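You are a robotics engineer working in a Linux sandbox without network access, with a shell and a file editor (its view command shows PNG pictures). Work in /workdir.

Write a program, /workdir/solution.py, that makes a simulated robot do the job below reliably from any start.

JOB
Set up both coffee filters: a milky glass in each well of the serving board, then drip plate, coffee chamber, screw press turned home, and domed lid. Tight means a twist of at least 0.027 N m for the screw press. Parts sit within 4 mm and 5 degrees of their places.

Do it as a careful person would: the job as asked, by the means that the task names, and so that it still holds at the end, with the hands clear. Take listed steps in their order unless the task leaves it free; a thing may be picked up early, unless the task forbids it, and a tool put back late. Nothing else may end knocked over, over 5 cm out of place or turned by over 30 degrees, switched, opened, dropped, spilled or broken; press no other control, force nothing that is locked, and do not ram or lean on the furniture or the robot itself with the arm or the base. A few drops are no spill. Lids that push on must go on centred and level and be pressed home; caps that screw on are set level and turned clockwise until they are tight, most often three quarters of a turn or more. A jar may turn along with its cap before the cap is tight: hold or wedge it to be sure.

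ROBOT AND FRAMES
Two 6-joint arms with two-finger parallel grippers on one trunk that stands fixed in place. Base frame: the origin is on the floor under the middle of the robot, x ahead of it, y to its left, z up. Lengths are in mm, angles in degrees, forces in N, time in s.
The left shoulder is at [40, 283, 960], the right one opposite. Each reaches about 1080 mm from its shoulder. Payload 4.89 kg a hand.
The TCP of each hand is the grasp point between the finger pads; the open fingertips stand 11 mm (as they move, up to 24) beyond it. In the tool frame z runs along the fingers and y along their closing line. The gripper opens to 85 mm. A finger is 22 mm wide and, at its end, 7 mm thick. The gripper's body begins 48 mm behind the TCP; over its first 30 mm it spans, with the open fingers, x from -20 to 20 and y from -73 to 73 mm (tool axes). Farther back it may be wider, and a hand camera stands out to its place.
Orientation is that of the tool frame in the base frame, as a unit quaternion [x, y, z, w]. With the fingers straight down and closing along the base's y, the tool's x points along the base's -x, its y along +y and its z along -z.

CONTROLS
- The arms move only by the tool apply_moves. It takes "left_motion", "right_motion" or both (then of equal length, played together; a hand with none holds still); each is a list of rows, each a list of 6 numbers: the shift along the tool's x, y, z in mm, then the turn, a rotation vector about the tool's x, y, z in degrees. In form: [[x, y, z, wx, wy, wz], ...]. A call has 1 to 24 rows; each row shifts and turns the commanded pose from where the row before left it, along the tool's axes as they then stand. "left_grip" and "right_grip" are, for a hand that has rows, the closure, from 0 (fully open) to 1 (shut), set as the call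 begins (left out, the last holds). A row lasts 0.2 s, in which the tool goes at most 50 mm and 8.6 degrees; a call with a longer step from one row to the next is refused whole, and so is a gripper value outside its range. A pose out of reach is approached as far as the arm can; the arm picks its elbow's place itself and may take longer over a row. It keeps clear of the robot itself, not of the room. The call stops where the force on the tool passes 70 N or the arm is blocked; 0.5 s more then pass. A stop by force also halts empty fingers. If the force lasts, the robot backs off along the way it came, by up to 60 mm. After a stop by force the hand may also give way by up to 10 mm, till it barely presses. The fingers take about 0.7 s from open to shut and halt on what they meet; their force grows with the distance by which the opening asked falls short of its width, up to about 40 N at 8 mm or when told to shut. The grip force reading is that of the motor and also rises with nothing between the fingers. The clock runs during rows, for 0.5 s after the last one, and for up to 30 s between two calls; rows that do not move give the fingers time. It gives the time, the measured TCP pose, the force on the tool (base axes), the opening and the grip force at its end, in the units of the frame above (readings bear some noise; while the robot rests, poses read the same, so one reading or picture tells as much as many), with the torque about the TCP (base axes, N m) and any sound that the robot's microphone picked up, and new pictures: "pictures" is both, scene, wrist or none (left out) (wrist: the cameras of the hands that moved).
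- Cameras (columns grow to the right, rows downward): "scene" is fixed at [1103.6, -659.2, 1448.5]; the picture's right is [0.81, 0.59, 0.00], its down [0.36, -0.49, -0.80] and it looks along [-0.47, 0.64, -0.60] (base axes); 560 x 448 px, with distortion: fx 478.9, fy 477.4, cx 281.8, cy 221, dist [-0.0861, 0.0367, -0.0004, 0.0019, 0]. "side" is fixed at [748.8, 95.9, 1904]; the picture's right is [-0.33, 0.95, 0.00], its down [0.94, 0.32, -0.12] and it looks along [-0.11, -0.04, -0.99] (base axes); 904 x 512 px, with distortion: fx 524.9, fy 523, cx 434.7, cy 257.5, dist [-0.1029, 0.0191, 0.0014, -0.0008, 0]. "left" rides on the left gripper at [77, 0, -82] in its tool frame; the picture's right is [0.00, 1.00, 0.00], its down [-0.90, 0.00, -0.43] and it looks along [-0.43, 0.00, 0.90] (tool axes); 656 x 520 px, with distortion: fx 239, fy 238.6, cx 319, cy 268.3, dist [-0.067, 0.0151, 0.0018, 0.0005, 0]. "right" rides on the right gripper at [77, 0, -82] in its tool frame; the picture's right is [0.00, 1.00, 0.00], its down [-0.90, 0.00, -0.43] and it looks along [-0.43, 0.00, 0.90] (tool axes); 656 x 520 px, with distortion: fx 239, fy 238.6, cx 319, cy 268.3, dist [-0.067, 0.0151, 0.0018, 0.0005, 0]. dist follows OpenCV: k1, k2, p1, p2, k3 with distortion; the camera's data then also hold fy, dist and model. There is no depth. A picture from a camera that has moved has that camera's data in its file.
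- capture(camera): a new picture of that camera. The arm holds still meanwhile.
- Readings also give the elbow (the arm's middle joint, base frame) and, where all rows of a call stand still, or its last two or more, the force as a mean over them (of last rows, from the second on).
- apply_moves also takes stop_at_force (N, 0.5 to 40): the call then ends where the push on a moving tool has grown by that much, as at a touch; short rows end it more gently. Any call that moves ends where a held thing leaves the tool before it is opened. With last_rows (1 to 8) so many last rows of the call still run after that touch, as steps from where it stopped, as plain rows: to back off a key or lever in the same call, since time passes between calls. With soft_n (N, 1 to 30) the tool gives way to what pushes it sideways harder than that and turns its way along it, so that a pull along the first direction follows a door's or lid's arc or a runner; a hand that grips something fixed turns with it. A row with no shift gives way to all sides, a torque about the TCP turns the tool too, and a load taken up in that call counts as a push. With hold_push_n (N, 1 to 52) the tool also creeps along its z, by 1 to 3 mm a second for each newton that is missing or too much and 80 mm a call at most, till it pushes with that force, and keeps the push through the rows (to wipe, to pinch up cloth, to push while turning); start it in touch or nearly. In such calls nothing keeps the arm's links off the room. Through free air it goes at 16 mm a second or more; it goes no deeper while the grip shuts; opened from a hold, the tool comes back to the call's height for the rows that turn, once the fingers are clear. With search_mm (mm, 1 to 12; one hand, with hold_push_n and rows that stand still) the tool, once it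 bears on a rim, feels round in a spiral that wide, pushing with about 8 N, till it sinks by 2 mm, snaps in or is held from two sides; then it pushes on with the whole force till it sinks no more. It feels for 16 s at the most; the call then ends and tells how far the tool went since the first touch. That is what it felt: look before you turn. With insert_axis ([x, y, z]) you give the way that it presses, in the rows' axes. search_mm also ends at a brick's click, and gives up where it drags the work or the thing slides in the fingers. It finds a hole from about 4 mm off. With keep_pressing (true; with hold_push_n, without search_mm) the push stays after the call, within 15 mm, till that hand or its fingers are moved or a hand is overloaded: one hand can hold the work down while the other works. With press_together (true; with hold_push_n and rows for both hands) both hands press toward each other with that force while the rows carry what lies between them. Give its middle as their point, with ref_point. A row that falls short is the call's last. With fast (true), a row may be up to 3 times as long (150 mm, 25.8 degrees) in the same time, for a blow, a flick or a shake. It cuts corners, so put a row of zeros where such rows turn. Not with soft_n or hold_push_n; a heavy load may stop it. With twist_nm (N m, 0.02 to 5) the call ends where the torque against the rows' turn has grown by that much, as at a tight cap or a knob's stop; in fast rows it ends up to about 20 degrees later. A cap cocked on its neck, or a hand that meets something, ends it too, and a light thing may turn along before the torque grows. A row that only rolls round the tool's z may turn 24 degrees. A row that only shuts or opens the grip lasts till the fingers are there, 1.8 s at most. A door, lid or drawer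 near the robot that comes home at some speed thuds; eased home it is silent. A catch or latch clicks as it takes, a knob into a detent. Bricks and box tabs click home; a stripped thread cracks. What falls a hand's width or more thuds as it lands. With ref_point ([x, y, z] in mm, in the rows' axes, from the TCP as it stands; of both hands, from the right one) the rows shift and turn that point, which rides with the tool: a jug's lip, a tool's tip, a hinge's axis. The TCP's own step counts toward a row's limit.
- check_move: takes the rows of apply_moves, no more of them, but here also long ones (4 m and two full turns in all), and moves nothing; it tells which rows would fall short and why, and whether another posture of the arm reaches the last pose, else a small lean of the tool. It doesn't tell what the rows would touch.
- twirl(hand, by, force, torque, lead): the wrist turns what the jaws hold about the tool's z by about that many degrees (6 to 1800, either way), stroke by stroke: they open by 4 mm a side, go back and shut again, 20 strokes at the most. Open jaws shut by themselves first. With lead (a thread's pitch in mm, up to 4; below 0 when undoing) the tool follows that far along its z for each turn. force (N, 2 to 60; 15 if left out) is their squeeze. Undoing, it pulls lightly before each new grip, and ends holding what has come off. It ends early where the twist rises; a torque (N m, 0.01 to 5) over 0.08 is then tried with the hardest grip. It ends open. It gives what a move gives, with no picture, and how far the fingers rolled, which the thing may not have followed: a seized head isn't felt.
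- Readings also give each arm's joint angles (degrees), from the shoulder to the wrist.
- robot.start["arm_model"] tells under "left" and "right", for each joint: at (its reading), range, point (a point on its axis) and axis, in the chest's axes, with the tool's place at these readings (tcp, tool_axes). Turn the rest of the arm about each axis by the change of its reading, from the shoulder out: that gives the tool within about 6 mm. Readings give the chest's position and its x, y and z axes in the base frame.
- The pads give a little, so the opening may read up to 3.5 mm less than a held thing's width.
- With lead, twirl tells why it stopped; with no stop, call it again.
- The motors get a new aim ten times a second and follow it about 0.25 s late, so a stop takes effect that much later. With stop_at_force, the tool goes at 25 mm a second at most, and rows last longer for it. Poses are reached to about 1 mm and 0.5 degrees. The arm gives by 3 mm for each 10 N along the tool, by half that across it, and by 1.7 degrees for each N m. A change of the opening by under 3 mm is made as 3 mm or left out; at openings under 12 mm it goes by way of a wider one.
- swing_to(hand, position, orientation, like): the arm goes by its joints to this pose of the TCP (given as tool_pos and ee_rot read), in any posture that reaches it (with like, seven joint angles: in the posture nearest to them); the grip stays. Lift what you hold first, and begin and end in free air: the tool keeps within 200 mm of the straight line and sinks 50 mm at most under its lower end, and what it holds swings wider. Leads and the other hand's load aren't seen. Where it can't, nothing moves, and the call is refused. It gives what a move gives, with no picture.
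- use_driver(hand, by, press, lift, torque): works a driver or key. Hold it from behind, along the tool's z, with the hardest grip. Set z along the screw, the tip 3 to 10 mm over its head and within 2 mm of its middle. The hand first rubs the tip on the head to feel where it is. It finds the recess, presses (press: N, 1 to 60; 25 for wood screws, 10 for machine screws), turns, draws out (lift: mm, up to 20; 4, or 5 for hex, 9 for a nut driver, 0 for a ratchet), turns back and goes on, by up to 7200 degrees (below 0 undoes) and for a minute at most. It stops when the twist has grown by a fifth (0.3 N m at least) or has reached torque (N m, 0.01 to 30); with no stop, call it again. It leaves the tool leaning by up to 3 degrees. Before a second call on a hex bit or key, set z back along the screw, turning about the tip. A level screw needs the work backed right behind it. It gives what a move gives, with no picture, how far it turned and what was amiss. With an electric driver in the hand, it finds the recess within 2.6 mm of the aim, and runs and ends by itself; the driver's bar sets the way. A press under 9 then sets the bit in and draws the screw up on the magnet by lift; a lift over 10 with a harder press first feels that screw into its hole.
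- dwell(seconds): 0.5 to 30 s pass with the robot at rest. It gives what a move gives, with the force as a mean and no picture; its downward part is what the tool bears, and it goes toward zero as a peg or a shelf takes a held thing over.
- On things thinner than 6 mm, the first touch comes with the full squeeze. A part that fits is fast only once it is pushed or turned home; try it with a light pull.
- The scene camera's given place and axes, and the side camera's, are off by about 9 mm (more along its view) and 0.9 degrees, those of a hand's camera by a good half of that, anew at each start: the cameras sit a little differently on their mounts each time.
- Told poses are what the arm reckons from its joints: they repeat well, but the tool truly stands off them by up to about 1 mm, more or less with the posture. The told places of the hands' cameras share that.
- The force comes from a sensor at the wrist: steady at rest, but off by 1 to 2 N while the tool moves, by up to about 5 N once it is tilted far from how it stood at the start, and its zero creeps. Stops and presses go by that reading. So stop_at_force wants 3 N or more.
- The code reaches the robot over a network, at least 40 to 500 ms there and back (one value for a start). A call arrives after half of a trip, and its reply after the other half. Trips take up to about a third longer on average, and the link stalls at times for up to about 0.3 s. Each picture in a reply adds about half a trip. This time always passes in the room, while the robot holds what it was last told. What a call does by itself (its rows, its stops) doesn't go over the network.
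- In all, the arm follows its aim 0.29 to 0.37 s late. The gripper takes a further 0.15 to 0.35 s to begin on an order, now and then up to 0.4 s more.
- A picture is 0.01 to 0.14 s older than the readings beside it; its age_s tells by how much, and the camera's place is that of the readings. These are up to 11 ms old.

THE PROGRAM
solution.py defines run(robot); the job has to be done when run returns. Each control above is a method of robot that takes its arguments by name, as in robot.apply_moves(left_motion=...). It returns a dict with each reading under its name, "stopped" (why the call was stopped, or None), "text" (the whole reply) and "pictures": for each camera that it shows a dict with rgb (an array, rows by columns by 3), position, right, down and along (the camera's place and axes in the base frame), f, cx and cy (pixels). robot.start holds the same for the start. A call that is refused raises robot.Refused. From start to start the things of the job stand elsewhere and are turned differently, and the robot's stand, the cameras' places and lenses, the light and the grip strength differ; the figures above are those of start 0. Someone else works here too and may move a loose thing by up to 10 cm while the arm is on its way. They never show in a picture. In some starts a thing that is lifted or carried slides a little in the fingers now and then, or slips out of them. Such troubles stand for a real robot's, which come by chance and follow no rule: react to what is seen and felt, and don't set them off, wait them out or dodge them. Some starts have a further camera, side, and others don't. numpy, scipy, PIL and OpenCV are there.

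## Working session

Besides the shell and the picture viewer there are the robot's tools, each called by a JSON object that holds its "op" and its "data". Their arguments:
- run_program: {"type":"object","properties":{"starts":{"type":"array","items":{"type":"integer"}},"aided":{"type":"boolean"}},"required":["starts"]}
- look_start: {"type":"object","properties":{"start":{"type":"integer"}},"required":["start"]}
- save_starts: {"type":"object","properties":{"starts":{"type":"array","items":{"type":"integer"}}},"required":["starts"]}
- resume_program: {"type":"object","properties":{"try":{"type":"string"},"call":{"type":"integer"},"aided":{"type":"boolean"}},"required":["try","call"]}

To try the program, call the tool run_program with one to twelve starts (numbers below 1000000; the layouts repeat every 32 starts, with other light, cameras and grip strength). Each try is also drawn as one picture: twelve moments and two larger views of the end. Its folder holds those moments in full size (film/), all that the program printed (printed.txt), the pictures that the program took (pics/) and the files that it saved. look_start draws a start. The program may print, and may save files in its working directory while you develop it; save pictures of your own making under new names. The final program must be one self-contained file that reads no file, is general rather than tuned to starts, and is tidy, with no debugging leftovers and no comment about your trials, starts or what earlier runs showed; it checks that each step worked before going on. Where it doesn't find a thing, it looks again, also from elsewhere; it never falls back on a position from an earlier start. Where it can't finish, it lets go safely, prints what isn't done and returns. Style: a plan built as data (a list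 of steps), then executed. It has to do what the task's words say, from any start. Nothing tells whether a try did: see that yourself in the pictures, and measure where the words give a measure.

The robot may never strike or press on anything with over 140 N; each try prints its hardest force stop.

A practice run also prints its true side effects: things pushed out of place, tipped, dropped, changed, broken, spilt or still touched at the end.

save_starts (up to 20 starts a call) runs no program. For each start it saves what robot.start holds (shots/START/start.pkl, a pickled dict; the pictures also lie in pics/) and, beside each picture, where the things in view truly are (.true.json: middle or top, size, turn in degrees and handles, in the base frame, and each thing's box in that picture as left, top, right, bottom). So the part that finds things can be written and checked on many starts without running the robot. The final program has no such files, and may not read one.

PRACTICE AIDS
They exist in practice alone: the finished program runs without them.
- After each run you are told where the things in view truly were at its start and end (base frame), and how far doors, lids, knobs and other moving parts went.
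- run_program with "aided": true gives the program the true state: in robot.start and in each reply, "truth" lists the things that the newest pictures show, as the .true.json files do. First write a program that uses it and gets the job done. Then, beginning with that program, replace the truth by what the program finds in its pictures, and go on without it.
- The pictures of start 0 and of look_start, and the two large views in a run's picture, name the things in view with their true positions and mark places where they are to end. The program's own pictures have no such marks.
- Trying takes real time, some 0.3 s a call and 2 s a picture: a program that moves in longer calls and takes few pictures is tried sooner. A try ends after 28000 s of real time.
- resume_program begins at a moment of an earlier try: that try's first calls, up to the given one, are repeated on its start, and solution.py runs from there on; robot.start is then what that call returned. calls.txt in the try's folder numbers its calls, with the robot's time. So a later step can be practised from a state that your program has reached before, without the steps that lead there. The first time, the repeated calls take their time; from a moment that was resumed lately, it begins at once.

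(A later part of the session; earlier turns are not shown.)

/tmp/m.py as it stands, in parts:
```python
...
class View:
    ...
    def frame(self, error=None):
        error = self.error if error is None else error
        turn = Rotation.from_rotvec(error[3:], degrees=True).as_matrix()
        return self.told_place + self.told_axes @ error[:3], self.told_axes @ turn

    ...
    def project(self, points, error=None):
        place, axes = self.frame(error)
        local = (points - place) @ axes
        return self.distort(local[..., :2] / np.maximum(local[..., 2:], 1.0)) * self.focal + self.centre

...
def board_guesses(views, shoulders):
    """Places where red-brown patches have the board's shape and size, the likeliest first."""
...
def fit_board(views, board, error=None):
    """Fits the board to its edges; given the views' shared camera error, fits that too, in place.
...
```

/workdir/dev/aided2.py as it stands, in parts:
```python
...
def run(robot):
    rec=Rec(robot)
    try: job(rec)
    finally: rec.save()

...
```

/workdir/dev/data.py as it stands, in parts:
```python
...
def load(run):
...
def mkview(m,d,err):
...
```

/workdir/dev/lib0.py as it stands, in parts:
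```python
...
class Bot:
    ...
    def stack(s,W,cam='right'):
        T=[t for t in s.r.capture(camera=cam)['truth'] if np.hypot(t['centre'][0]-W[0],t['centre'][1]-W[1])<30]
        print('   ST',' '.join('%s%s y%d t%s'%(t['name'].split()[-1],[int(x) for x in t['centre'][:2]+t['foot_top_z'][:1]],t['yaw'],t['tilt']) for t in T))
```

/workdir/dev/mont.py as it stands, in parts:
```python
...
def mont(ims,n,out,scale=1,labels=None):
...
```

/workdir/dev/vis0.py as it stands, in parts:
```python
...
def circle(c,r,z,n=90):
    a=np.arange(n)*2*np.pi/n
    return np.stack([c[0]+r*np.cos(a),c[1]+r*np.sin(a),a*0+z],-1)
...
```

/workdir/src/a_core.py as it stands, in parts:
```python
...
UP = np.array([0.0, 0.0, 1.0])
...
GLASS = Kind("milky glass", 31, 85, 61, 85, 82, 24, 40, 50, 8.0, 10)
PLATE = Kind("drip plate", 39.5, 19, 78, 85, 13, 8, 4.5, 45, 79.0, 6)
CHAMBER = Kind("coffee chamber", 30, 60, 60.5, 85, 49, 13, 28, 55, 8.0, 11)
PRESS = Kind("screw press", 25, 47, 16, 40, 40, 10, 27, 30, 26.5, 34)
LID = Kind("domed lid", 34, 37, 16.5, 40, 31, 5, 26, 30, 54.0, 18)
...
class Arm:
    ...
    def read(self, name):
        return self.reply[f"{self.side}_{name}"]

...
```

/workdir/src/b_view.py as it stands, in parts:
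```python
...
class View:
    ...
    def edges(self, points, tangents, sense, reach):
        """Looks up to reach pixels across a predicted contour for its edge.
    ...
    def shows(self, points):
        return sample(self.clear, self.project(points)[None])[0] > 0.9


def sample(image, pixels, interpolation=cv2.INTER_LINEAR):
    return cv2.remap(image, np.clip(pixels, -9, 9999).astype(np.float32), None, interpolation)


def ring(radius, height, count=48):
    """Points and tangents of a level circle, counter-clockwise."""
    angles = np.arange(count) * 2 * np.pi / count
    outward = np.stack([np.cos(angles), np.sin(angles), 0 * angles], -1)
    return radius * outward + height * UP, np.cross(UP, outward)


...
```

View /workdir/v/a.png

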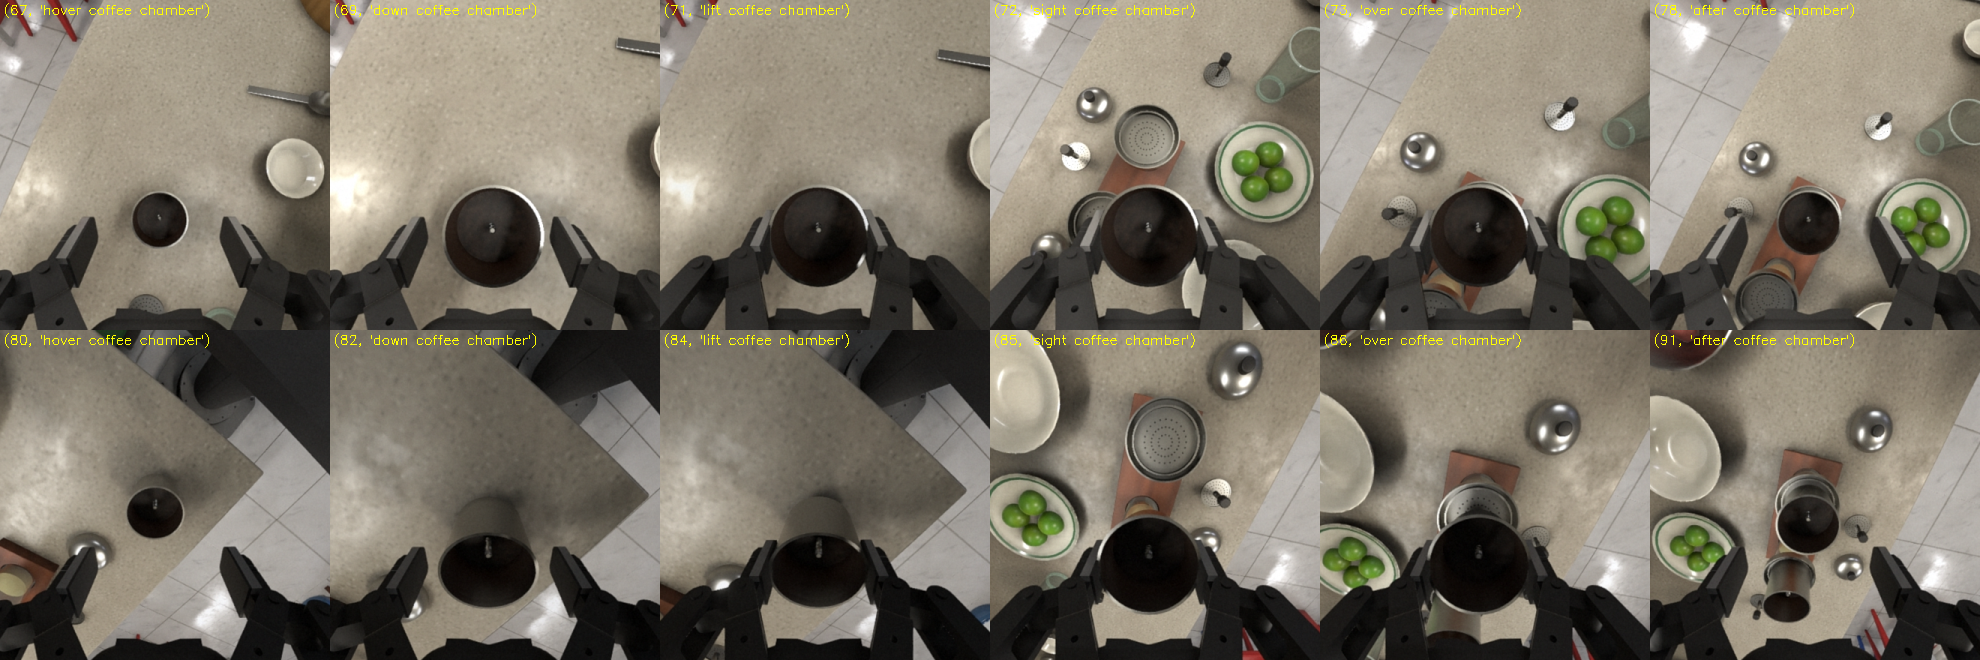

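```bash
cd /workdir && python3 - <<'E'
import sys; sys.path.insert(0,'dev')
from data import *
from scipy.spatial.transform import Rotation
np.set_printoptions(suppress=True,precision=1)
L,P=load('runs/014_start1')
p=np.array(L[84]['reply']['right_tool_pos']);A=Rotation.from_quat(L[84]['reply']['right_ee_rot']).as_matrix()
for r in L[85]['args']['right_motion']:
    p=p+A@r[:3]; A=A@Rotation.from_rotvec(r[3:],degrees=True).as_matrix(); print(p,end=' ')
print()
for n in range(82,93):
    r=L[n]['reply']; print(n,L[n]['tag'],r['t'],r['right_tool_pos'],r['right_contact_force'],r['right_grip_width'],r['right_grip_force'],[ {k:t[k] for k in('centre','foot_top_z','tilt','size') if k in t} for t in (r.get('truth') or []) if t['name']=='coffee chamber' and t['centre'][0]<650] if L[n]['pics'] else '')
print(L[85]['reply']['text'][:900])
E
```

```text
[355.2 -50.7 872.9] [371.8 -56.5 879.9] [396.6 -65.2 890.4] [414.2 -71.3 905.9] [440.5 -80.5 908.9] [465.4 -89.2 919.4] [490.3 -97.9 929.8] [ 510.9 -105.1  944.1] [ 515.7 -106.7  967.8] [ 535.1 -113.5  975.8] [ 561.9 -122.9  976. ] [ 588.6 -132.2  976.1] [ 614.4 -141.3  982.2] [ 624.3 -144.7 1002.2] [ 628.9 -146.2 1025.4] [ 650.8 -153.9 1021.2] [ 650.9 -154.  1005.5] [ 650.9 -154.   997.6] [ 650.9 -154.   997.6] [ 650.9 -154.   997.6] 
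82 down coffee chamber 207.2 [347.0, -47.9, 854.7] [0.3, -0.2, -0.2] 85.2 0.0 [{'centre': [347.0, -48.0, 830.0], 'foot_top_z': [800.0, 860.0], 'tilt': 0, 'size': [60.0, 60.0, 60.0]}]
83 grip coffee chamber 209.3 [347.0, -47.8, 854.8] [0.1, -0.2, 0.2] 59.1 38.4 
84 lift coffee chamber 210.8 [346.9, -47.8, 869.4] [0.1, -0.8, -0.8] 59.1 38.9 [{'centre': [347.0, -48.0, 845.0], 'foot_top_z': [815.0, 875.0], 'tilt': 0, 'size': [60.0, 60.0, 60.0]}]
85 sight coffee chamber 215.5 [651.4, -154.4, 1002.4] [-3.6, -1.0, 11.1] 58.5 35.8 []
86 over coffee chamber 218.1 [581.3, -154.0, 969.5] [-0.1, -1.1, -0.9] 58.5 35.3 [{'centre': [584.0, -153.0, 947.0], 'foot_top_z': [904.0, 990.0], 'tilt': 20, 'size': [60.0, 60.0, 60.0]}]
87 set coffee chamber 219.0 [579.8, -154.7, 962.1] [0.1, -0.7, -0.2] 58.5 36.1 
88 set coffee chamber 220.7 [579.7, -154.6, 954.9] [-0.2, -0.8, 0.7] 58.5 36.1 
89 after coffee chamber 221.9 [579.7, -154.7, 954.9] [0.5, -0.3, 0.4] 80.7 0.0 
90 after coffee chamber 223.6 [579.8, -154.8, 1002.3] [0.1, -0.7, -0.1] 80.7 0.0 
91 after coffee chamber 224.9 [579.4, -154.7, 1017.2] [0.0, -0.5, -0.4] 85.2 0.0 [{'centre': [584.0, -153.0, 928.0], 'foot_top_z': [894.0, 962.0], 'tilt': 6, 'size': [60.0, 60.0, 60.0]}]
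92 hover screw press 228.1 [895.3, -197.9, 937.6] [-0.2, -0.7, 0.1] 39.6 0.1 [{'centre': [584.0, -153.0, 928.0], 'foot_top_z': [894.0, 962.0], 'tilt': 6, 'size': [60.0, 60.0, 60.0]}]
t: 215.5
left_tool_pos: [431.0, 378.4, 1120.3]
left_ee_rot: [0.002, 1.0, 0.001, -0.003]
left_contact_force: [0.6, 0.2, -0.3]
left_mean force: [0.34, 0.39, -0.38]
left_ft_torque: [-0.02, 0.09, 0.0]
left_grip_width: 85.2
left_grip_force: 0.1
left_joint angles: [-14.5, -19.4, 0.0, 109.2, 89.5, 90.1, -14.7]
left_elbow: [-74.9, 378.0, 1361.0]
right_tool_pos: [651.4, -154.4, 1002.4]
right_ee_rot: [-0.118, 0.993, -0.003, 0.006]
right_contact_force: [-3.6, -1.0, 11.1]
right_mean force: [-3.61, -1.16, 12.36]
right_ft_torque: [0.0, -0.19, -0.02]
right_grip_width: 58.5
right_grip_force: 35.8
right_joint angles: [12.4, 21.6, 0.0, 85.0, 107.2, 90.4, -1.2]
right_elbow: [212.0, -379.9, 1355.0]
right joints allow a turn about the tool's z of: [170.0, -170.0]
chest position: [-0.4, -0.1, 960.2]
chest axes: [[1.0, 0.0, 0.0003], [0.0, 1.0, 0.0], [-0.0003, 0.0, 1.0]]
```

```bash
cd /workdir && cat > dev/det0.py <<'E'
import sys,time; sys.path[:0]=['/workdir/dev','/tmp']
from data import *; from mont import mont
import m; np.set_printoptions(suppress=True,precision=2,linewidth=200)
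SH=np.array([[60,420,960],[60,-420,960.]])
def setup(run):
    L,P=load(run); errs={}; V={}
    for cam in('left','right'):
        err=np.zeros(6); V[cam]=[mkview(m,p,err) for p in P if p['cam']==cam and p['tag'] in('survey','calib')]
        b=m.board_guesses([v for v in V[cam] if v.d['tag']=='calib'],SH)[0]; b,q=m.fit_board(V[cam],b,err); errs[cam]=err
    return L,P,errs,V,b
def tfoot(t): return np.array([t['centre'][0],t['centre'][1],t['foot_top_z'][0]],float)
E
cat > /tmp/t1.py <<'E'
import sys; sys.path[:0]=['/workdir/dev']
from det0 import *
ims=[]
for run in('010_start0','014_start1','014_start8','014_start9'):
    L,P,errs,V,b=setup('/workdir/runs/'+run)
    for p in P:
        if p['tag'] in('hover domed lid','down domed lid','hover screw press','down screw press'):
            v=mkview(m,p,errs[p['cam']]); name=p['tag'].split(' ',1)[1]
            t=min([t for t in p['truth'] if t['name']==name],key=lambda t:np.linalg.norm(np.array(t['centre'])-v.hand[0])); f=tfoot(t)
            u=v.project(f+[0,0,18]); d=np.linalg.norm(v.frame()[0]-f); h=int(239*52/d); sc=130/h
            M=np.array([[sc,0,-(u[0]-h)*sc],[0,sc,-(u[1]-h)*sc]]); im=cv2.warpAffine(v.rgb,M,(260,260),flags=cv2.INTER_CUBIC).clip(0,255)
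            ims.append((name,(255*(im/255)**0.75)))
ims.sort(key=lambda x:x[0])
mont([i for _,i in ims],7,'/workdir/v/a.png')
E
python3 /tmp/t1.py
```

```text
(no output)
```

View /workdir/v/a.png

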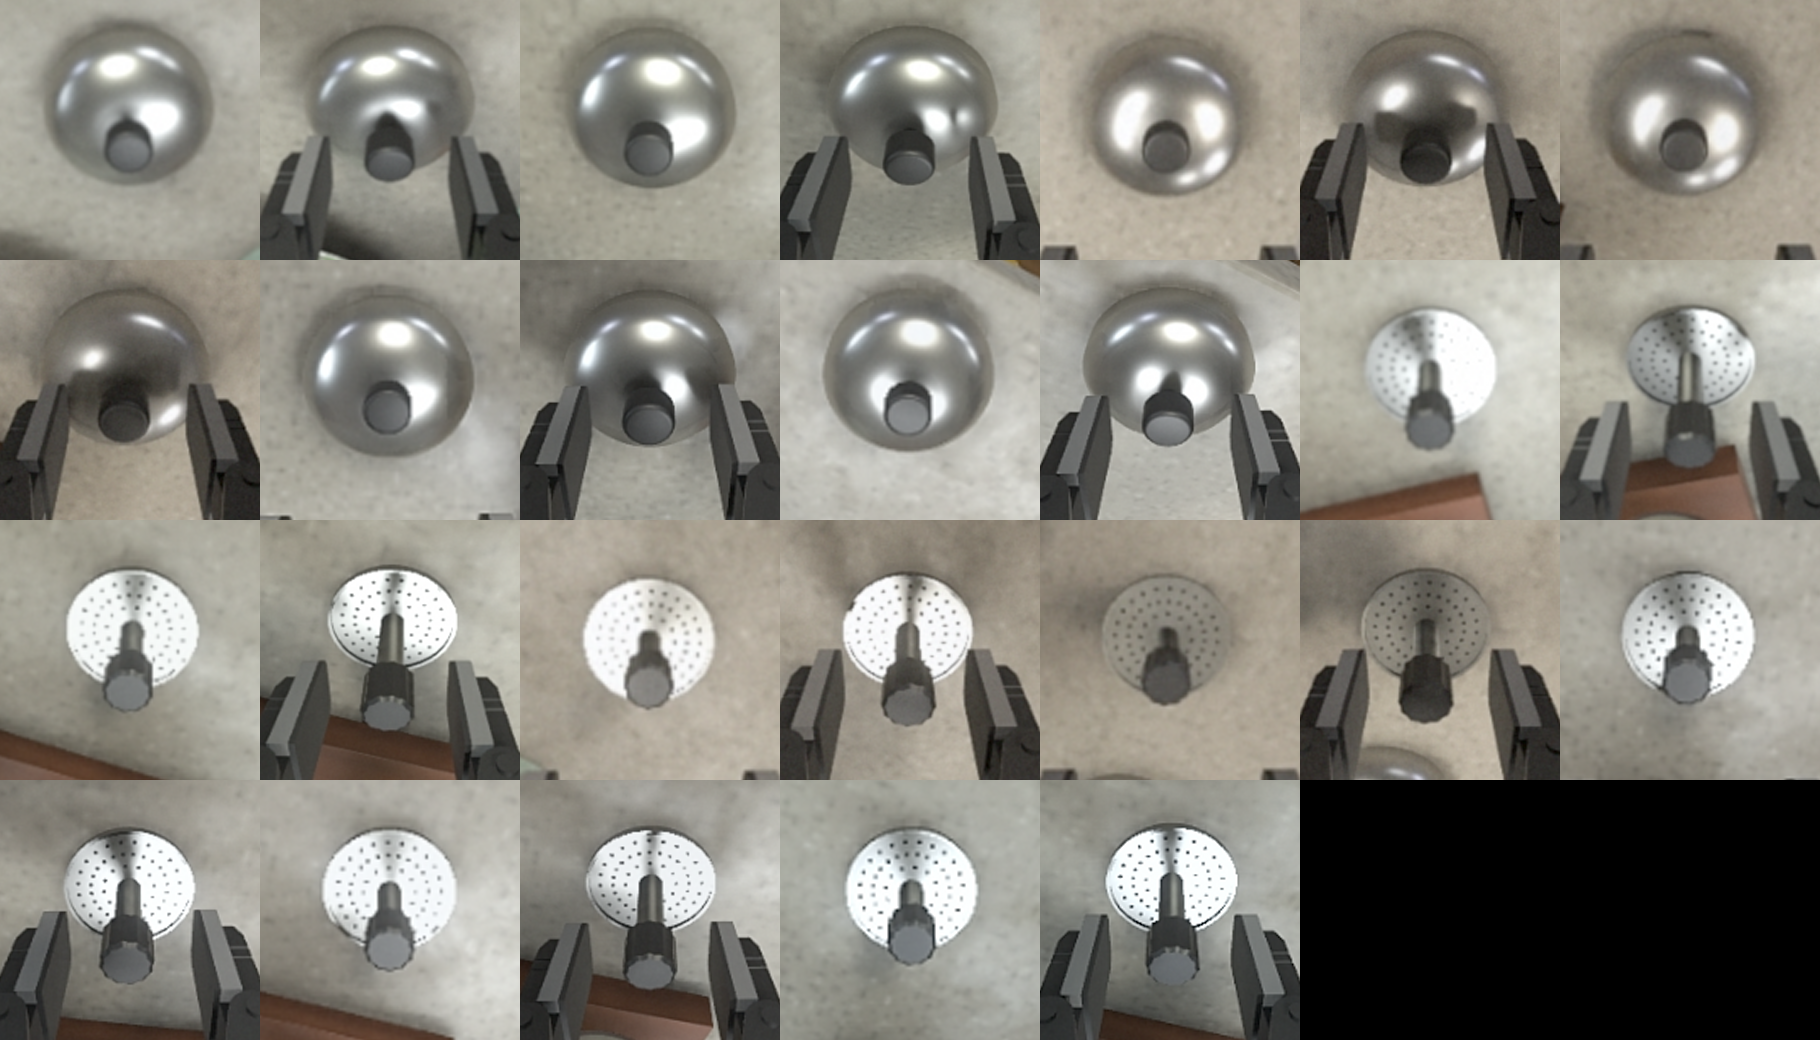

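```bash
cd /workdir && cat > src/c_find.py <<'E'


# ---------------------------------------------------------------- finding the parts

MARKS = {  # what shows of each kind: the sort of mark, its radius, its height and its weight
    GLASS: (("ring", 29.2, 83.4, 2), ("ring", 24.6, 25.2, 1), ("milk", 20, 25.2, 2)),
    PLATE: (("ring", 38, 19, 1), ("ring", 33, 14, 1), ("ring", 30, 9, 1)),
    CHAMBER: (("ring", 28.8, 60, 1), ("black", 24, 60, 1)),
    PRESS: (("ring", 25, 2, 2), ("ring", 8.3, 45, 1), ("ring", 8.3, 34, 1), ("dark", 6, 39, 1)),
    LID: (("ring", 33.5, 6, 2), ("ring", 8.5, 35, 1), ("ring", 8.5, 26, 1), ("dark", 6, 30, 1)),
}


def cues(view):
    """Per pixel: the direction and clarity of edges, and how milky, dark or black it is."""
    across, down = (cv2.Sobel(view.smooth, cv2.CV_32F, *order, scale=1 / 8) for order in ((1, 0), (0, 1)))
    tensor = np.stack([np.mean(a * b, -1) for a, b in ((across, across), (across, down), (down, down))], -1)
    tensor = cv2.GaussianBlur(tensor, (0, 0), 0.9)
    energy = tensor[..., 0] + tensor[..., 2]
    usual = np.median(view.smooth[view.clear > 0.9], axis=0)
    red, green, blue = np.moveaxis(np.log((view.smooth + 4) / (usual + 4)), -1, 0)
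    step = lambda value, middle, width: np.clip(0.5 + (value - middle) / width, 0, 1)
    return {"ring": tensor / (energy + 3 * np.median(energy) + 1)[..., None],
            "milk": step(green - blue, 0.11, 0.1) * step(-abs(red - green), -0.12, 0.1) * step(green, -0.5, 0.3),
            "dark": step(-green, 0.4, 0.5), "black": step(-green, 0.9, 0.6)}


def mark_map(view, grid, sort, radius, height):
    """For a part with its foot at each grid point: how well a mark shows, and how much of it is in view."""
    step = grid[1, 0, 0] - grid[0, 0, 0]
    pixels = view.project(grid + height * UP).astype(np.float32)
    clear, cue = sample(view.clear, pixels), sample(view.cues[sort], pixels)
    span = np.arange(-np.ceil(radius / step) - 2, np.ceil(radius / step) + 3) * step
    spots = span[:, None] + 1j * span
    kernel = np.exp(-((abs(spots) - radius) / step) ** 2) if sort == "ring" else 1.0 * (abs(spots) < radius)
    spread = lambda image, weights: cv2.filter2D(image, -1, weights / kernel.sum(), borderType=cv2.BORDER_CONSTANT)
    if sort != "ring":
        return spread(cue * clear, kernel), spread(clear, kernel)
    by_x, by_y = np.gradient(pixels, axis=(0, 1))
    form = lambda a, b: (cue[..., 0] * a[..., 0] * b[..., 0] + cue[..., 2] * a[..., 1] * b[..., 1]
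                         + cue[..., 1] * (a[..., 0] * b[..., 1] + a[..., 1] * b[..., 0]))
    xx, xy, yy = form(by_x, by_x), form(by_x, by_y), form(by_y, by_y)
    scale = clear * (cue[..., 0] + cue[..., 2]) / (xx + yy + 1e-6)
    doubled = kernel * np.exp(2j * np.angle(spots))
    return spread((xx - yy) * scale, doubled.real) + spread(2 * xy * scale, doubled.imag), spread(clear, kernel)


def level_grid(low, high, height, step):
    x, y = np.meshgrid(*(np.arange(a, b, step) for a, b in zip(low, high)), indexing="ij")
    return np.stack([x, y, 0 * x + height], -1)


def mark_maps(views, grid, marks):
    shown, seen = np.zeros((2, len(marks), *grid.shape[:2]), np.float32)
    for view in views:
        place = view.frame()[0]
        near = np.linalg.norm(grid - place, axis=-1) < 1.7 * (place[2] - grid[0, 0, 2])
        if not near.any():
            continue
        window = tuple(slice(max(0, i.min() - 25), i.max() + 25) for i in np.nonzero(near))
        trust = ((place[2] - grid[0, 0, 2]) / np.linalg.norm(grid[window] - place, axis=-1)) ** 3 * near[window]
        for index, (sort, radius, height, _) in enumerate(marks):
            score, share = mark_map(view, grid[window], sort, radius, height)
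            shown[index][window] += trust * score * share
            seen[index][window] += trust * share * share
    return shown / (seen + 0.04)
E
cat src/a_core.py src/b_view.py src/c_find.py > /tmp/m.py; cat > /tmp/t2.py <<'E'
import sys; sys.path[:0]=['/workdir/dev']
from det0 import *
from scipy.ndimage import maximum_filter
for run in('010_start0','014_start1','014_start8','014_start9'):
    L,P,errs,V,b=setup('/workdir/runs/'+run); V=V['left']+V['right']
    t0=time.time()
    for v in V: v.cues=m.cues(v)
    T=L[0]['reply']['truth']; half=np.array([300,560] if abs(np.sin(np.radians(b[3])))>.5 else [560,300])
    grid=m.level_grid(b[:2]-half,b[:2]+half,b[2],1.5)
    for k in m.KINDS:
        M=m.mark_maps(V,grid,m.MARKS[k]); w=np.array([x[3] for x in m.MARKS[k]],float)
        S=np.exp(np.tensordot(w/w.sum(),np.log(np.maximum(M,0.01)),1))
        I=np.argwhere((S==maximum_filter(S,21))&(S>0.05)); I=sorted(I,key=lambda i:-S[tuple(i)])[:4]
        out=[]
        for i in I:
            p=grid[tuple(i)]; t=min(T,key=lambda t:np.linalg.norm(np.array(t['centre'][:2])-p[:2])); d=np.linalg.norm(np.array(t['centre'][:2])-p[:2])
            out.append('%.2f%s%s'%(S[tuple(i)],str(np.round(M[:,i[0],i[1]]*100).astype(int)).replace('  ',' '),'OK%.0f'%d if t['name']==k.name and d<6 else t['name'][-5:]+'%.0f'%d))
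        print(run[-2:],k.name[-5:],*out)
    print(time.time()-t0)
E
python3 /tmp/t2.py
```

```text
t0 glass 0.80[75 70 92]OK0 0.66[57 57 82]OK0 0.11[69 28 0]plate27 0.09[55 25 0]plate15
t0 plate 0.76[87 81 62]OK1 0.73[86 72 63]OK3 0.52[66 51 42]plate175 0.45[33 57 48]amber15
t0 amber 0.91[86 95]OK1 0.78[81 76]OK2 0.45[22 90]plate216 0.44[24 79]plate241
t0 press 0.60[62 58 38 89]OK1 0.58[55 59 40 90]OK1 0.30[37 25 30 25]plate9 0.29[44 20 17 28]plate13
t0 d lid 0.60[71 63 35 69]OK0 0.46[39 53 29 86]OK0 0.42[67 27 27 38]plate5 0.29[27 20 18 76]plate178
8.419990301132202
t1 glass 0.76[76 57 88]OK2 0.75[69 74 82]OK3 0.11[84 26 0]plate21 0.10[54 29 0]amber26
t1 plate 0.75[81 78 66]OK2 0.69[83 69 57]OK2 0.51[72 46 40]amber194 0.49[39 57 53]d lid10
t1 amber 0.91[89 93]OK2 0.90[87 93]OK1 0.44[23 81] half94 0.41[22 77] half80
t1 press 0.66[68 69 54 71]OK3 0.58[62 60 37 78]OK1 0.36[26 39 25 84]d lid7 0.31[24 13 46 78]d lid3
t1 d lid 0.62[64 56 45 90]OK2 0.61[60 54 49 88]OK2 0.44[62 42 48 22]plate6 0.38[21 48 55 70]press9
7.232449769973755
t8 glass 0.76[81 76 72]OK1 0.67[68 74 62]OK1 0.11[63 36 0]plate16 0.08[30 32 0]plate304
t8 plate 0.75[87 73 68]OK1 0.70[83 73 57]OK1 0.56[77 52 44]plate232 0.42[56 39 34]plate285
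t8 amber 0.91[87 96]OK1 0.89[84 94]OK1 0.50[30 83]plate257 0.46[33 64]plate326
t8 press 0.61[60 61 43 87]OK1 0.59[59 59 37 94]OK1 0.44[39 19 57 94]d lid1 0.40[35 19 57 81]d lid0
t8 d lid 0.63[58 60 53 94]OK1 0.58[53 58 47 92]OK2 0.35[69 31 32 11]plate4 0.31[46 17 15 50]plate16
7.421424388885498
t9 glass 0.80[77 77 86]OK1 0.62[75 78 45]OK1 0.11[72 32 0]plate15 0.08[36 8 2]amber31
t9 plate 0.75[86 76 63]OK3 0.71[82 74 58]OK1 0.49[62 45 42]plate216 0.43[42 44 44]glass287
t9 amber 0.91[89 94]OK0 0.81[81 82]OK3 0.47[24 90]plate236 0.46[28 73]plate260
t9 press 0.63[65 60 40 94]OK1 0.60[59 63 44 79]OK1 0.40[40 14 53 87]d lid1 0.36[30 16 47 88]d lid2
t9 d lid 0.64[63 57 52 91]OK2 0.61[59 60 41 96]OK1 0.40[62 27 22 43]plate5 0.36[69 40 34 10]plate7
7.71425724029541
```

```bash
cd /workdir && cat >> src/c_find.py <<'E'


def dome(radius, shoulder, top):
    angles = np.radians(np.arange(0, 80, 5))
    return [(radius, 0), *zip(radius * np.cos(angles), shoulder + (top - shoulder) * np.sin(angles))]


CONTOURS = {  # the outlines of each kind: a profile of radii and heights, and the sense of its edge
    GLASS: (([(29.2, 83.4)], 2), ([(24.6, 25.2)], -1)),
    PLATE: (([(37.3, 19)], 1), ([(33, 14)], -1)),
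    CHAMBER: (([(28.3, 60)], 1),),
    PRESS: (([(25, 2)], 0), ([(8.3, 33), (8.3, 45.5)], 1)),
    LID: ((dome(33.5, 6, 23.5), 0), ([(8.5, 24), (8.5, 35.5)], 1)),
}


def silhouette(profile, eye):
    """Points and tangents of the outline of a round body, as seen from a place in its own frame."""
    radii, heights = np.array(profile, float).T
    outward, tangents = ring(1.0, 0.0, 24 if radii.max() < 15 else 60)
    outermost = np.argmax((radii - (outward @ eye)[:, None]) / (eye[2] - heights), axis=1)
    return radii[outermost, None] * outward + heights[outermost, None] * UP, tangents


def tilted(tilt):
    return Rotation.from_rotvec([*tilt, 0], degrees=True).as_matrix()


def fit_part(views, contours, foot, slack=(0.05, 0.05), tilt=(0, 0), reaches=(3, 2, 1.5, 1.5)):
    """Fits a part to its edges. The slack is how far its height and its tilt may differ from those given.

    Returns its foot, its tilt, and the share of its visible outlines that lies on an edge.
    """
    def misses(guess, found):
        return np.concatenate([np.sum((view.project(guess[:3] + points @ tilted(guess[3:]).T) - pixels) * normals, 1)
                               * weights for view, points, pixels, normals, weights in found])

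    start = guess = np.r_[foot, tilt].astype(float)
    stiffness = 1 / np.array([20, 20, slack[0], slack[1], slack[1]])
    for reach in reaches:
        found, visible, axes = [], 0, tilted(guess[3:])
        for view, (profile, sense) in itertools.product(views, contours):
            points, tangents = silhouette(profile, (view.frame()[0] - guess[:3]) @ axes)
            found.append((view, points, *view.edges(guess[:3] + points @ axes.T, tangents @ axes.T, sense, reach)))
            visible += view.shows(guess[:3] + points @ axes.T).sum()
        for _ in range(3):
            miss = misses(guess, found)
            trust = 1 / np.sqrt(1 + (miss / (reach / 4)) ** 2)
            slopes = np.stack([misses(guess + step, found) - miss for step in 0.1 * np.eye(5)], 1) / 0.1
            guess = guess - np.linalg.lstsq(np.vstack([slopes * trust[:, None], np.diag(stiffness)]),
                                            np.r_[miss * trust, stiffness * (guess - start)], rcond=None)[0]
    weights = np.concatenate([entry[-1] for entry in found])
    on_edge = (abs(misses(guess, found)) < 0.7 * weights) & (weights > 0.15)
    return guess[:3], guess[3:], on_edge.sum() / max(visible, 25)
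E
cat src/a_core.py src/b_view.py src/c_find.py > /tmp/m.py; cat > /tmp/t3.py <<'E'
import sys; sys.path[:0]=['/workdir/dev']
from det0 import *
from scipy.optimize import least_squares
inst={k:[] for k in m.KINDS}
for run in('010_start0','014_start1','014_start8','014_start9'):
    L,P,errs,V,b=setup('/workdir/runs/'+run)
    for k in m.KINDS:
        for t in [t for t in L[0]['reply']['truth'] if t['name']==k.name]:
            f=tfoot(t); f[2]=b[2]
            for cam in V:
                W=[mkview(m,p,errs[cam]) for p in P if p['cam']==cam and p['tag'].split(' ')[0] in('survey','calib','hover','low','down') and any(x['name']==k.name and np.linalg.norm(tfoot(x)-f)<1.5 for x in p['truth']) and np.linalg.norm(np.array(p['reply'][cam+'_tool_pos'][:2])-f[:2])<170]
                if any(w.d['tag'].startswith('down') and k.name in w.d['tag'] for w in W): inst[k].append((W,f))
import pickle
forms={m.GLASS:[(lambda p:[(p[0],p[1])],[29.2,83.4],2),(lambda p:[(p[0],p[1])],[24.6,25.2],-1)],
 m.PLATE:[(lambda p:[(p[0],p[1])],[37.3,19],1),(lambda p:[(p[0],p[1])],[33,14],-1),(lambda p:[(p[0],p[1]),(p[0],p[2])],[39.5,19,8],0)],
 m.CHAMBER:[(lambda p:[(p[0],p[1])],[28.3,60],1)],
 m.PRESS:[(lambda p:[(p[0],p[1])],[25,2],0),(lambda p:[(p[0],p[1]),(p[0],p[2])],[8.3,33,45.5],1)],
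 m.LID:[(lambda p:m.dome(*p),[33.5,6,23.5],0),(lambda p:[(p[0],p[1]),(p[2],p[3])],[8.5,24,8.5,35.5],1)]}
for k in m.KINDS:
    ft=[m.fit_part(W,m.CONTOURS[k],f) for W,f in inst[k]]
    print(k.name,[ (np.round((x[0]-f)[:2],1).tolist(),round(float(x[2]),2)) for x,(W,f) in zip(ft,inst[k])])
    for form,p,sense in forms[k]:
        p=np.array(p,float)
        for reach in(2,1.5,1.5,1.5):
            F=[]
            for (W,f),x in zip(inst[k],ft):
                for v in W:
                    pts,tg=m.silhouette(form(p),v.frame()[0]-x[0]); F.append((v,x[0],*v.edges(x[0]+pts,tg,sense,reach)))
            res=lambda p:np.concatenate([np.sum((v.project(f+m.silhouette(form(p),v.frame()[0]-f)[0])-px)*n,1)*w for v,f,px,n,w in F])
            r=least_squares(res,p,loss='cauchy',f_scale=0.4,max_nfev=6); p=r.x
        w=np.concatenate([f[-1] for f in F]); print('    ',p,sense,'good',np.mean(w>.3).round(2),'med',np.median(abs(r.fun[w>.3]/w[w>.3])).round(2))
E
python3 /tmp/t3.py
```

```text
milky glass [([-0.1, 0.5], 0.78), ([1.7, -1.6], 0.78), ([1.7, -1.4], 0.77), ([0.9, -1.1], 0.82), ([0.7, -0.5], 0.82), ([-0.4, 0.5], 0.71), ([-1.1, 0.1], 0.86)]
     [29.27 83.56] 2 good 0.86 med 0.25
     [24.56 25.62] -1 good 0.89 med 0.25
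drip plate [([-0.1, 0.3], 0.65), ([0.3, -0.1], 0.92), ([0.5, -1.2], 0.86), ([1.5, -1.7], 0.9), ([0.6, -0.0], 0.85), ([0.6, -0.3], 0.88), ([-1.3, -0.2], 0.79), ([-0.7, 0.1], 0.92)]
     [37.28 18.92] 1 good 0.88 med 0.25
     [33.02 13.97] -1 good 0.93 med 0.25
     [37.88 18.45  5.59] 0 good 0.8 med 0.47
coffee chamber [([-0.6, -0.1], 0.97), ([1.0, 0.3], 0.99), ([1.2, -1.3], 0.89), ([1.1, -1.6], 0.99), ([0.1, -0.1], 0.9), ([-0.0, -0.7], 0.93), ([-1.0, 0.8], 0.92), ([-1.8, 0.8], 0.92)]
     [28.24 59.95] 1 good 0.71 med 0.13
screw press [([-0.7, 0.6], 0.64), ([0.8, 0.5], 0.71), ([0.1, -0.3], 0.62), ([1.4, -1.9], 0.66), ([1.5, -1.1], 0.69), ([0.3, -0.0], 0.65), ([0.6, -0.8], 0.69), ([-0.9, 0.3], 0.63), ([-0.6, 0.5], 0.66)]
     [25.24  3.15] 0 good 0.82 med 0.35
     [ 7.95 31.61 45.71] 1 good 0.86 med 0.24
domed lid [([-0.3, -0.9], 0.57), ([0.4, -0.7], 0.39), ([1.4, -1.0], 0.42), ([1.0, -1.5], 0.47), ([0.2, -0.2], 0.39), ([0.8, -0.7], 0.37)]
     [32.83  3.05 24.74] 0 good 0.72 med 0.34
     [ 8.31 26.32  8.2  35.76] 1 good 0.77 med 0.37
```

```bash
cd /workdir && python3 - <<'E'
s=open('src/c_find.py').read()
s=s.replace('''    GLASS: (([(29.2, 83.4)], 2), ([(24.6, 25.2)], -1)),''','''    GLASS: (([(29.3, 83.5)], 2), ([(24.6, 25.5)], -1)),''')
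s=s.replace('''    PRESS: (([(25, 2)], 0), ([(8.3, 33), (8.3, 45.5)], 1)),
    LID: ((dome(33.5, 6, 23.5), 0), ([(8.5, 24), (8.5, 35.5)], 1)),''','''    PRESS: (([(25.1, 3)], 0), ([(8, 32), (8, 45.7)], 1)),
    LID: ((dome(32.8, 3, 24.7), 0), ([(8.3, 26), (8.2, 35.8)], 1)),''')
s=s.replace('''            "dark": step(-green, 0.4, 0.5), "black": step(-green, 0.9, 0.6)}''','''            "dark": step(-green, 0.4, 0.5), "black": step(-green, 0.9, 0.6),
            "busy": cv2.dilate(np.maximum(step(np.sqrt(energy) / (view.smooth[..., 1] + 30), 0.03, 0.02),
                                          step(np.hypot(red - green, green - blue), 0.16, 0.1)), np.ones((5, 5)))}''')
s+='''

def find_clutter(views, low, high, top):
    """Whatever stands on the counter, as thin cylinders: the space that no picture shows to be empty."""
    grid = level_grid(low, high, top, 4.0)
    heights = np.zeros(grid.shape[:2], np.float32)
    for height in range(15, 160, 5):
        empty, seen = np.zeros((2, *heights.shape))
        for view in views:
            pixels = view.project(grid + height * UP)
            clear = sample(view.clear, pixels) * (np.linalg.norm(grid - view.frame()[0], axis=-1) < 600)
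            empty += clear * (1 - sample(view.cues["busy"], pixels))
            seen += clear
        heights[(seen > 2.5) & (empty < 0.08 * seen)] = height
    return heights, grid
'''
open('src/c_find.py','w').write(s)
E
cat src/a_core.py src/b_view.py src/c_find.py > /tmp/m.py; cat > /tmp/t4.py <<'E'
import sys; sys.path[:0]=['/workdir/dev']
from det0 import *
ims=[]
for run in('010_start0','014_start1','014_start8','014_start9'):
    L,P,errs,V,b=setup('/workdir/runs/'+run); V=V['left']+V['right']
    for v in V: v.cues=m.cues(v)
    T=L[0]['reply']['truth']; tall=abs(np.sin(np.radians(b[3])))>.5; half=np.array([320,560] if tall else [560,320])
    t0=time.time(); H,grid=m.find_clutter(V,b[:2]-half,b[:2]+half,b[2]); print(time.time()-t0)
    im=cv2.applyColorMap((H*1.6).astype(np.uint8),cv2.COLORMAP_TURBO)[...,::-1]*(H[...,None]>0)
    im=cv2.resize(im.astype(np.uint8),None,fx=3,fy=3,interpolation=cv2.INTER_NEAREST)
    for t in T:
        if t['name'] in [k.name for k in m.KINDS]: p=(np.array(t['centre'][:2])-grid[0,0,:2])/4*3+1; cv2.circle(im,(int(p[1]),int(p[0])),int(t['size'][0]/2*.75),(255,255,255),1)
    ims.append(im if tall else im.transpose(1,0,2))
ims.append(cv2.resize(V[0].cues['busy']*255,None,fx=.9,fy=.9)); ims.append(cv2.resize(V[4].cues['busy']*255,None,fx=.9,fy=.9))
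mont(ims,2,'/workdir/v/a.png')
E
python3 /tmp/t4.py
```

```text
1.1977567672729492
1.2292335033416748
1.2961695194244385
1.3629109859466553
```

View /workdir/v/a.png

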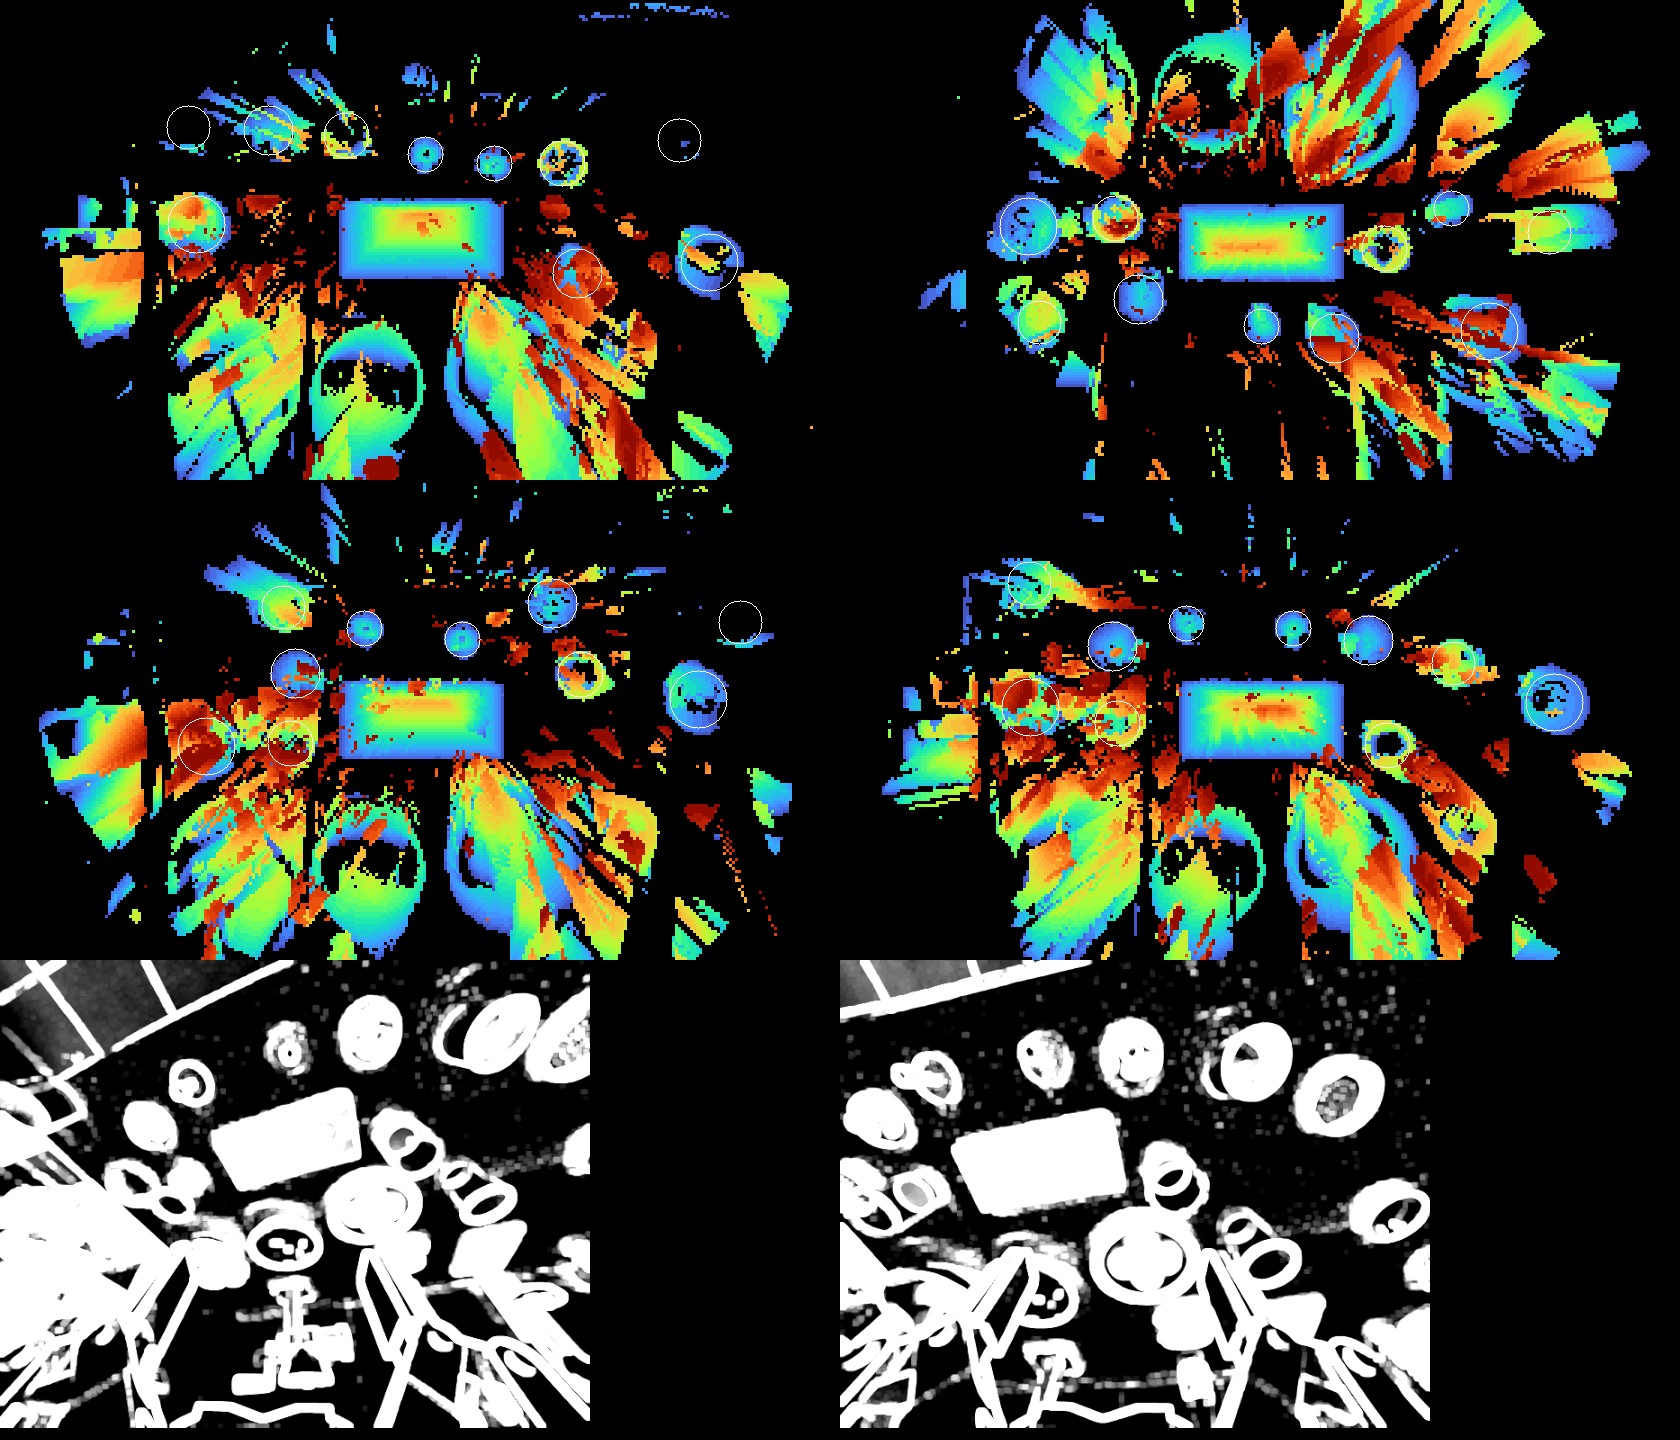

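```bash
cd /workdir && python3 - <<'E'
s=open('src/c_find.py').read()
s=s.replace(''',
            "busy": cv2.dilate(np.maximum(step(np.sqrt(energy) / (view.smooth[..., 1] + 30), 0.03, 0.02),
                                          step(np.hypot(red - green, green - blue), 0.16, 0.1)), np.ones((5, 5)))}''','}')
s=s[:s.index('\n\ndef find_clutter')]
a=s.index('def mark_map('); b=s.index('def level_grid')
s=s[:a]+'''def level_cue(view, grid, sort):
    """A cue at the points of a level grid, and which points are in view. Edges come as doubled angles."""
    pixels = view.project(grid).astype(np.float32)
    clear, cue = sample(view.clear, pixels), sample(view.cues[sort], pixels)
    if sort != "ring":
        return cue * clear, clear
    by_x, by_y = np.gradient(pixels, axis=(0, 1))
    form = lambda a, b: (cue[..., 0] * a[..., 0] * b[..., 0] + cue[..., 2] * a[..., 1] * b[..., 1]
                         + cue[..., 1] * (a[..., 0] * b[..., 1] + a[..., 1] * b[..., 0]))
    xx, xy, yy = form(by_x, by_x), form(by_x, by_y), form(by_y, by_y)
    return (xx - yy + 2j * xy) * (clear * (cue[..., 0] + cue[..., 2]) / (xx + yy + 1e-6)), clear


def pooled_cue(views, grid, sort):
    """A cue summed over the views, and the sum of their weights; steep views weigh more."""
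    total, weight = np.zeros(grid.shape[:2], np.complex64), np.zeros(grid.shape[:2], np.float32)
    for view in views:
        away = view.frame()[0] - grid
        steep = np.maximum(0, away[..., 2] / np.linalg.norm(away, axis=-1) - 0.5) * 2
        inside = np.nonzero(steep)
        if inside[0].size > 100:
            window = tuple(slice(max(0, index.min() - 1), index.max() + 2) for index in inside)
            cue, clear = level_cue(view, grid[window], sort)
            total[window] += steep[window] * cue
            weight[window] += steep[window] * clear
    return total, weight


def mark_map(views, grid, sort, radius, height):
    """How well a mark shows, for a part with its foot at each point of a grid."""
    step = grid[1, 0, 0] - grid[0, 0, 0]
    span = np.arange(-np.ceil(radius / step) - 2, np.ceil(radius / step) + 3) * step
    spots = span[:, None] + 1j * span
    kernel = np.exp(-((abs(spots) - radius) / step) ** 2) if sort == "ring" else 1.0 * (abs(spots) < radius)
    spread = lambda image, weights: cv2.filter2D(image, -1, weights / kernel.sum(), borderType=cv2.BORDER_CONSTANT)
    total, weight = pooled_cue(views, grid + height * UP, sort)
    doubled = kernel * np.exp(2j * np.angle(spots) * (sort == "ring"))
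    shown = spread(total.real.copy(), doubled.real) + spread(total.imag.copy(), doubled.imag)
    return shown / np.maximum(spread(weight, kernel), 0.25)


'''+s[b:]
a=s.index('def mark_maps('); b=s.index('def dome')
s=s[:a]+s[b:]
s+='''

def find_clutter(views, low, high, top):
    grid = level_grid(low, high, top, 2.5)
    heights, best = np.zeros((2, *grid.shape[:2]), np.float32)
    for height in range(20, 130, 3):
        total, weight = pooled_cue(views, grid + height * UP, "ring")
        agreement = abs(cv2.GaussianBlur(total.real.copy(), (0, 0), 0.6) + 1j * cv2.GaussianBlur(total.imag.copy(), (0, 0), 0.6)) / (weight + 0.5)
        count, labels, stats, _ = cv2.connectedComponentsWithStats((agreement > 0.45).astype(np.uint8))
        long = (np.hypot(stats[:, 2], stats[:, 3]) > 14)[labels] & (labels > 0) & (agreement > best)
        heights[long], best[long] = height, agreement[long]
    return heights, grid
'''
open('src/c_find.py','w').write(s)
E
cat src/a_core.py src/b_view.py src/c_find.py > /tmp/m.py; sed -i "s/fx=3,fy=3/fx=2,fy=2/; s#/4\*3+1#/2.5*2+1#; s#/2\*.75#/2*.8#; /busy/d" /tmp/t4.py; python3 /tmp/t4.py
```

```text
3.8530986309051514
4.212784767150879
4.250431537628174
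4.370553970336914
```

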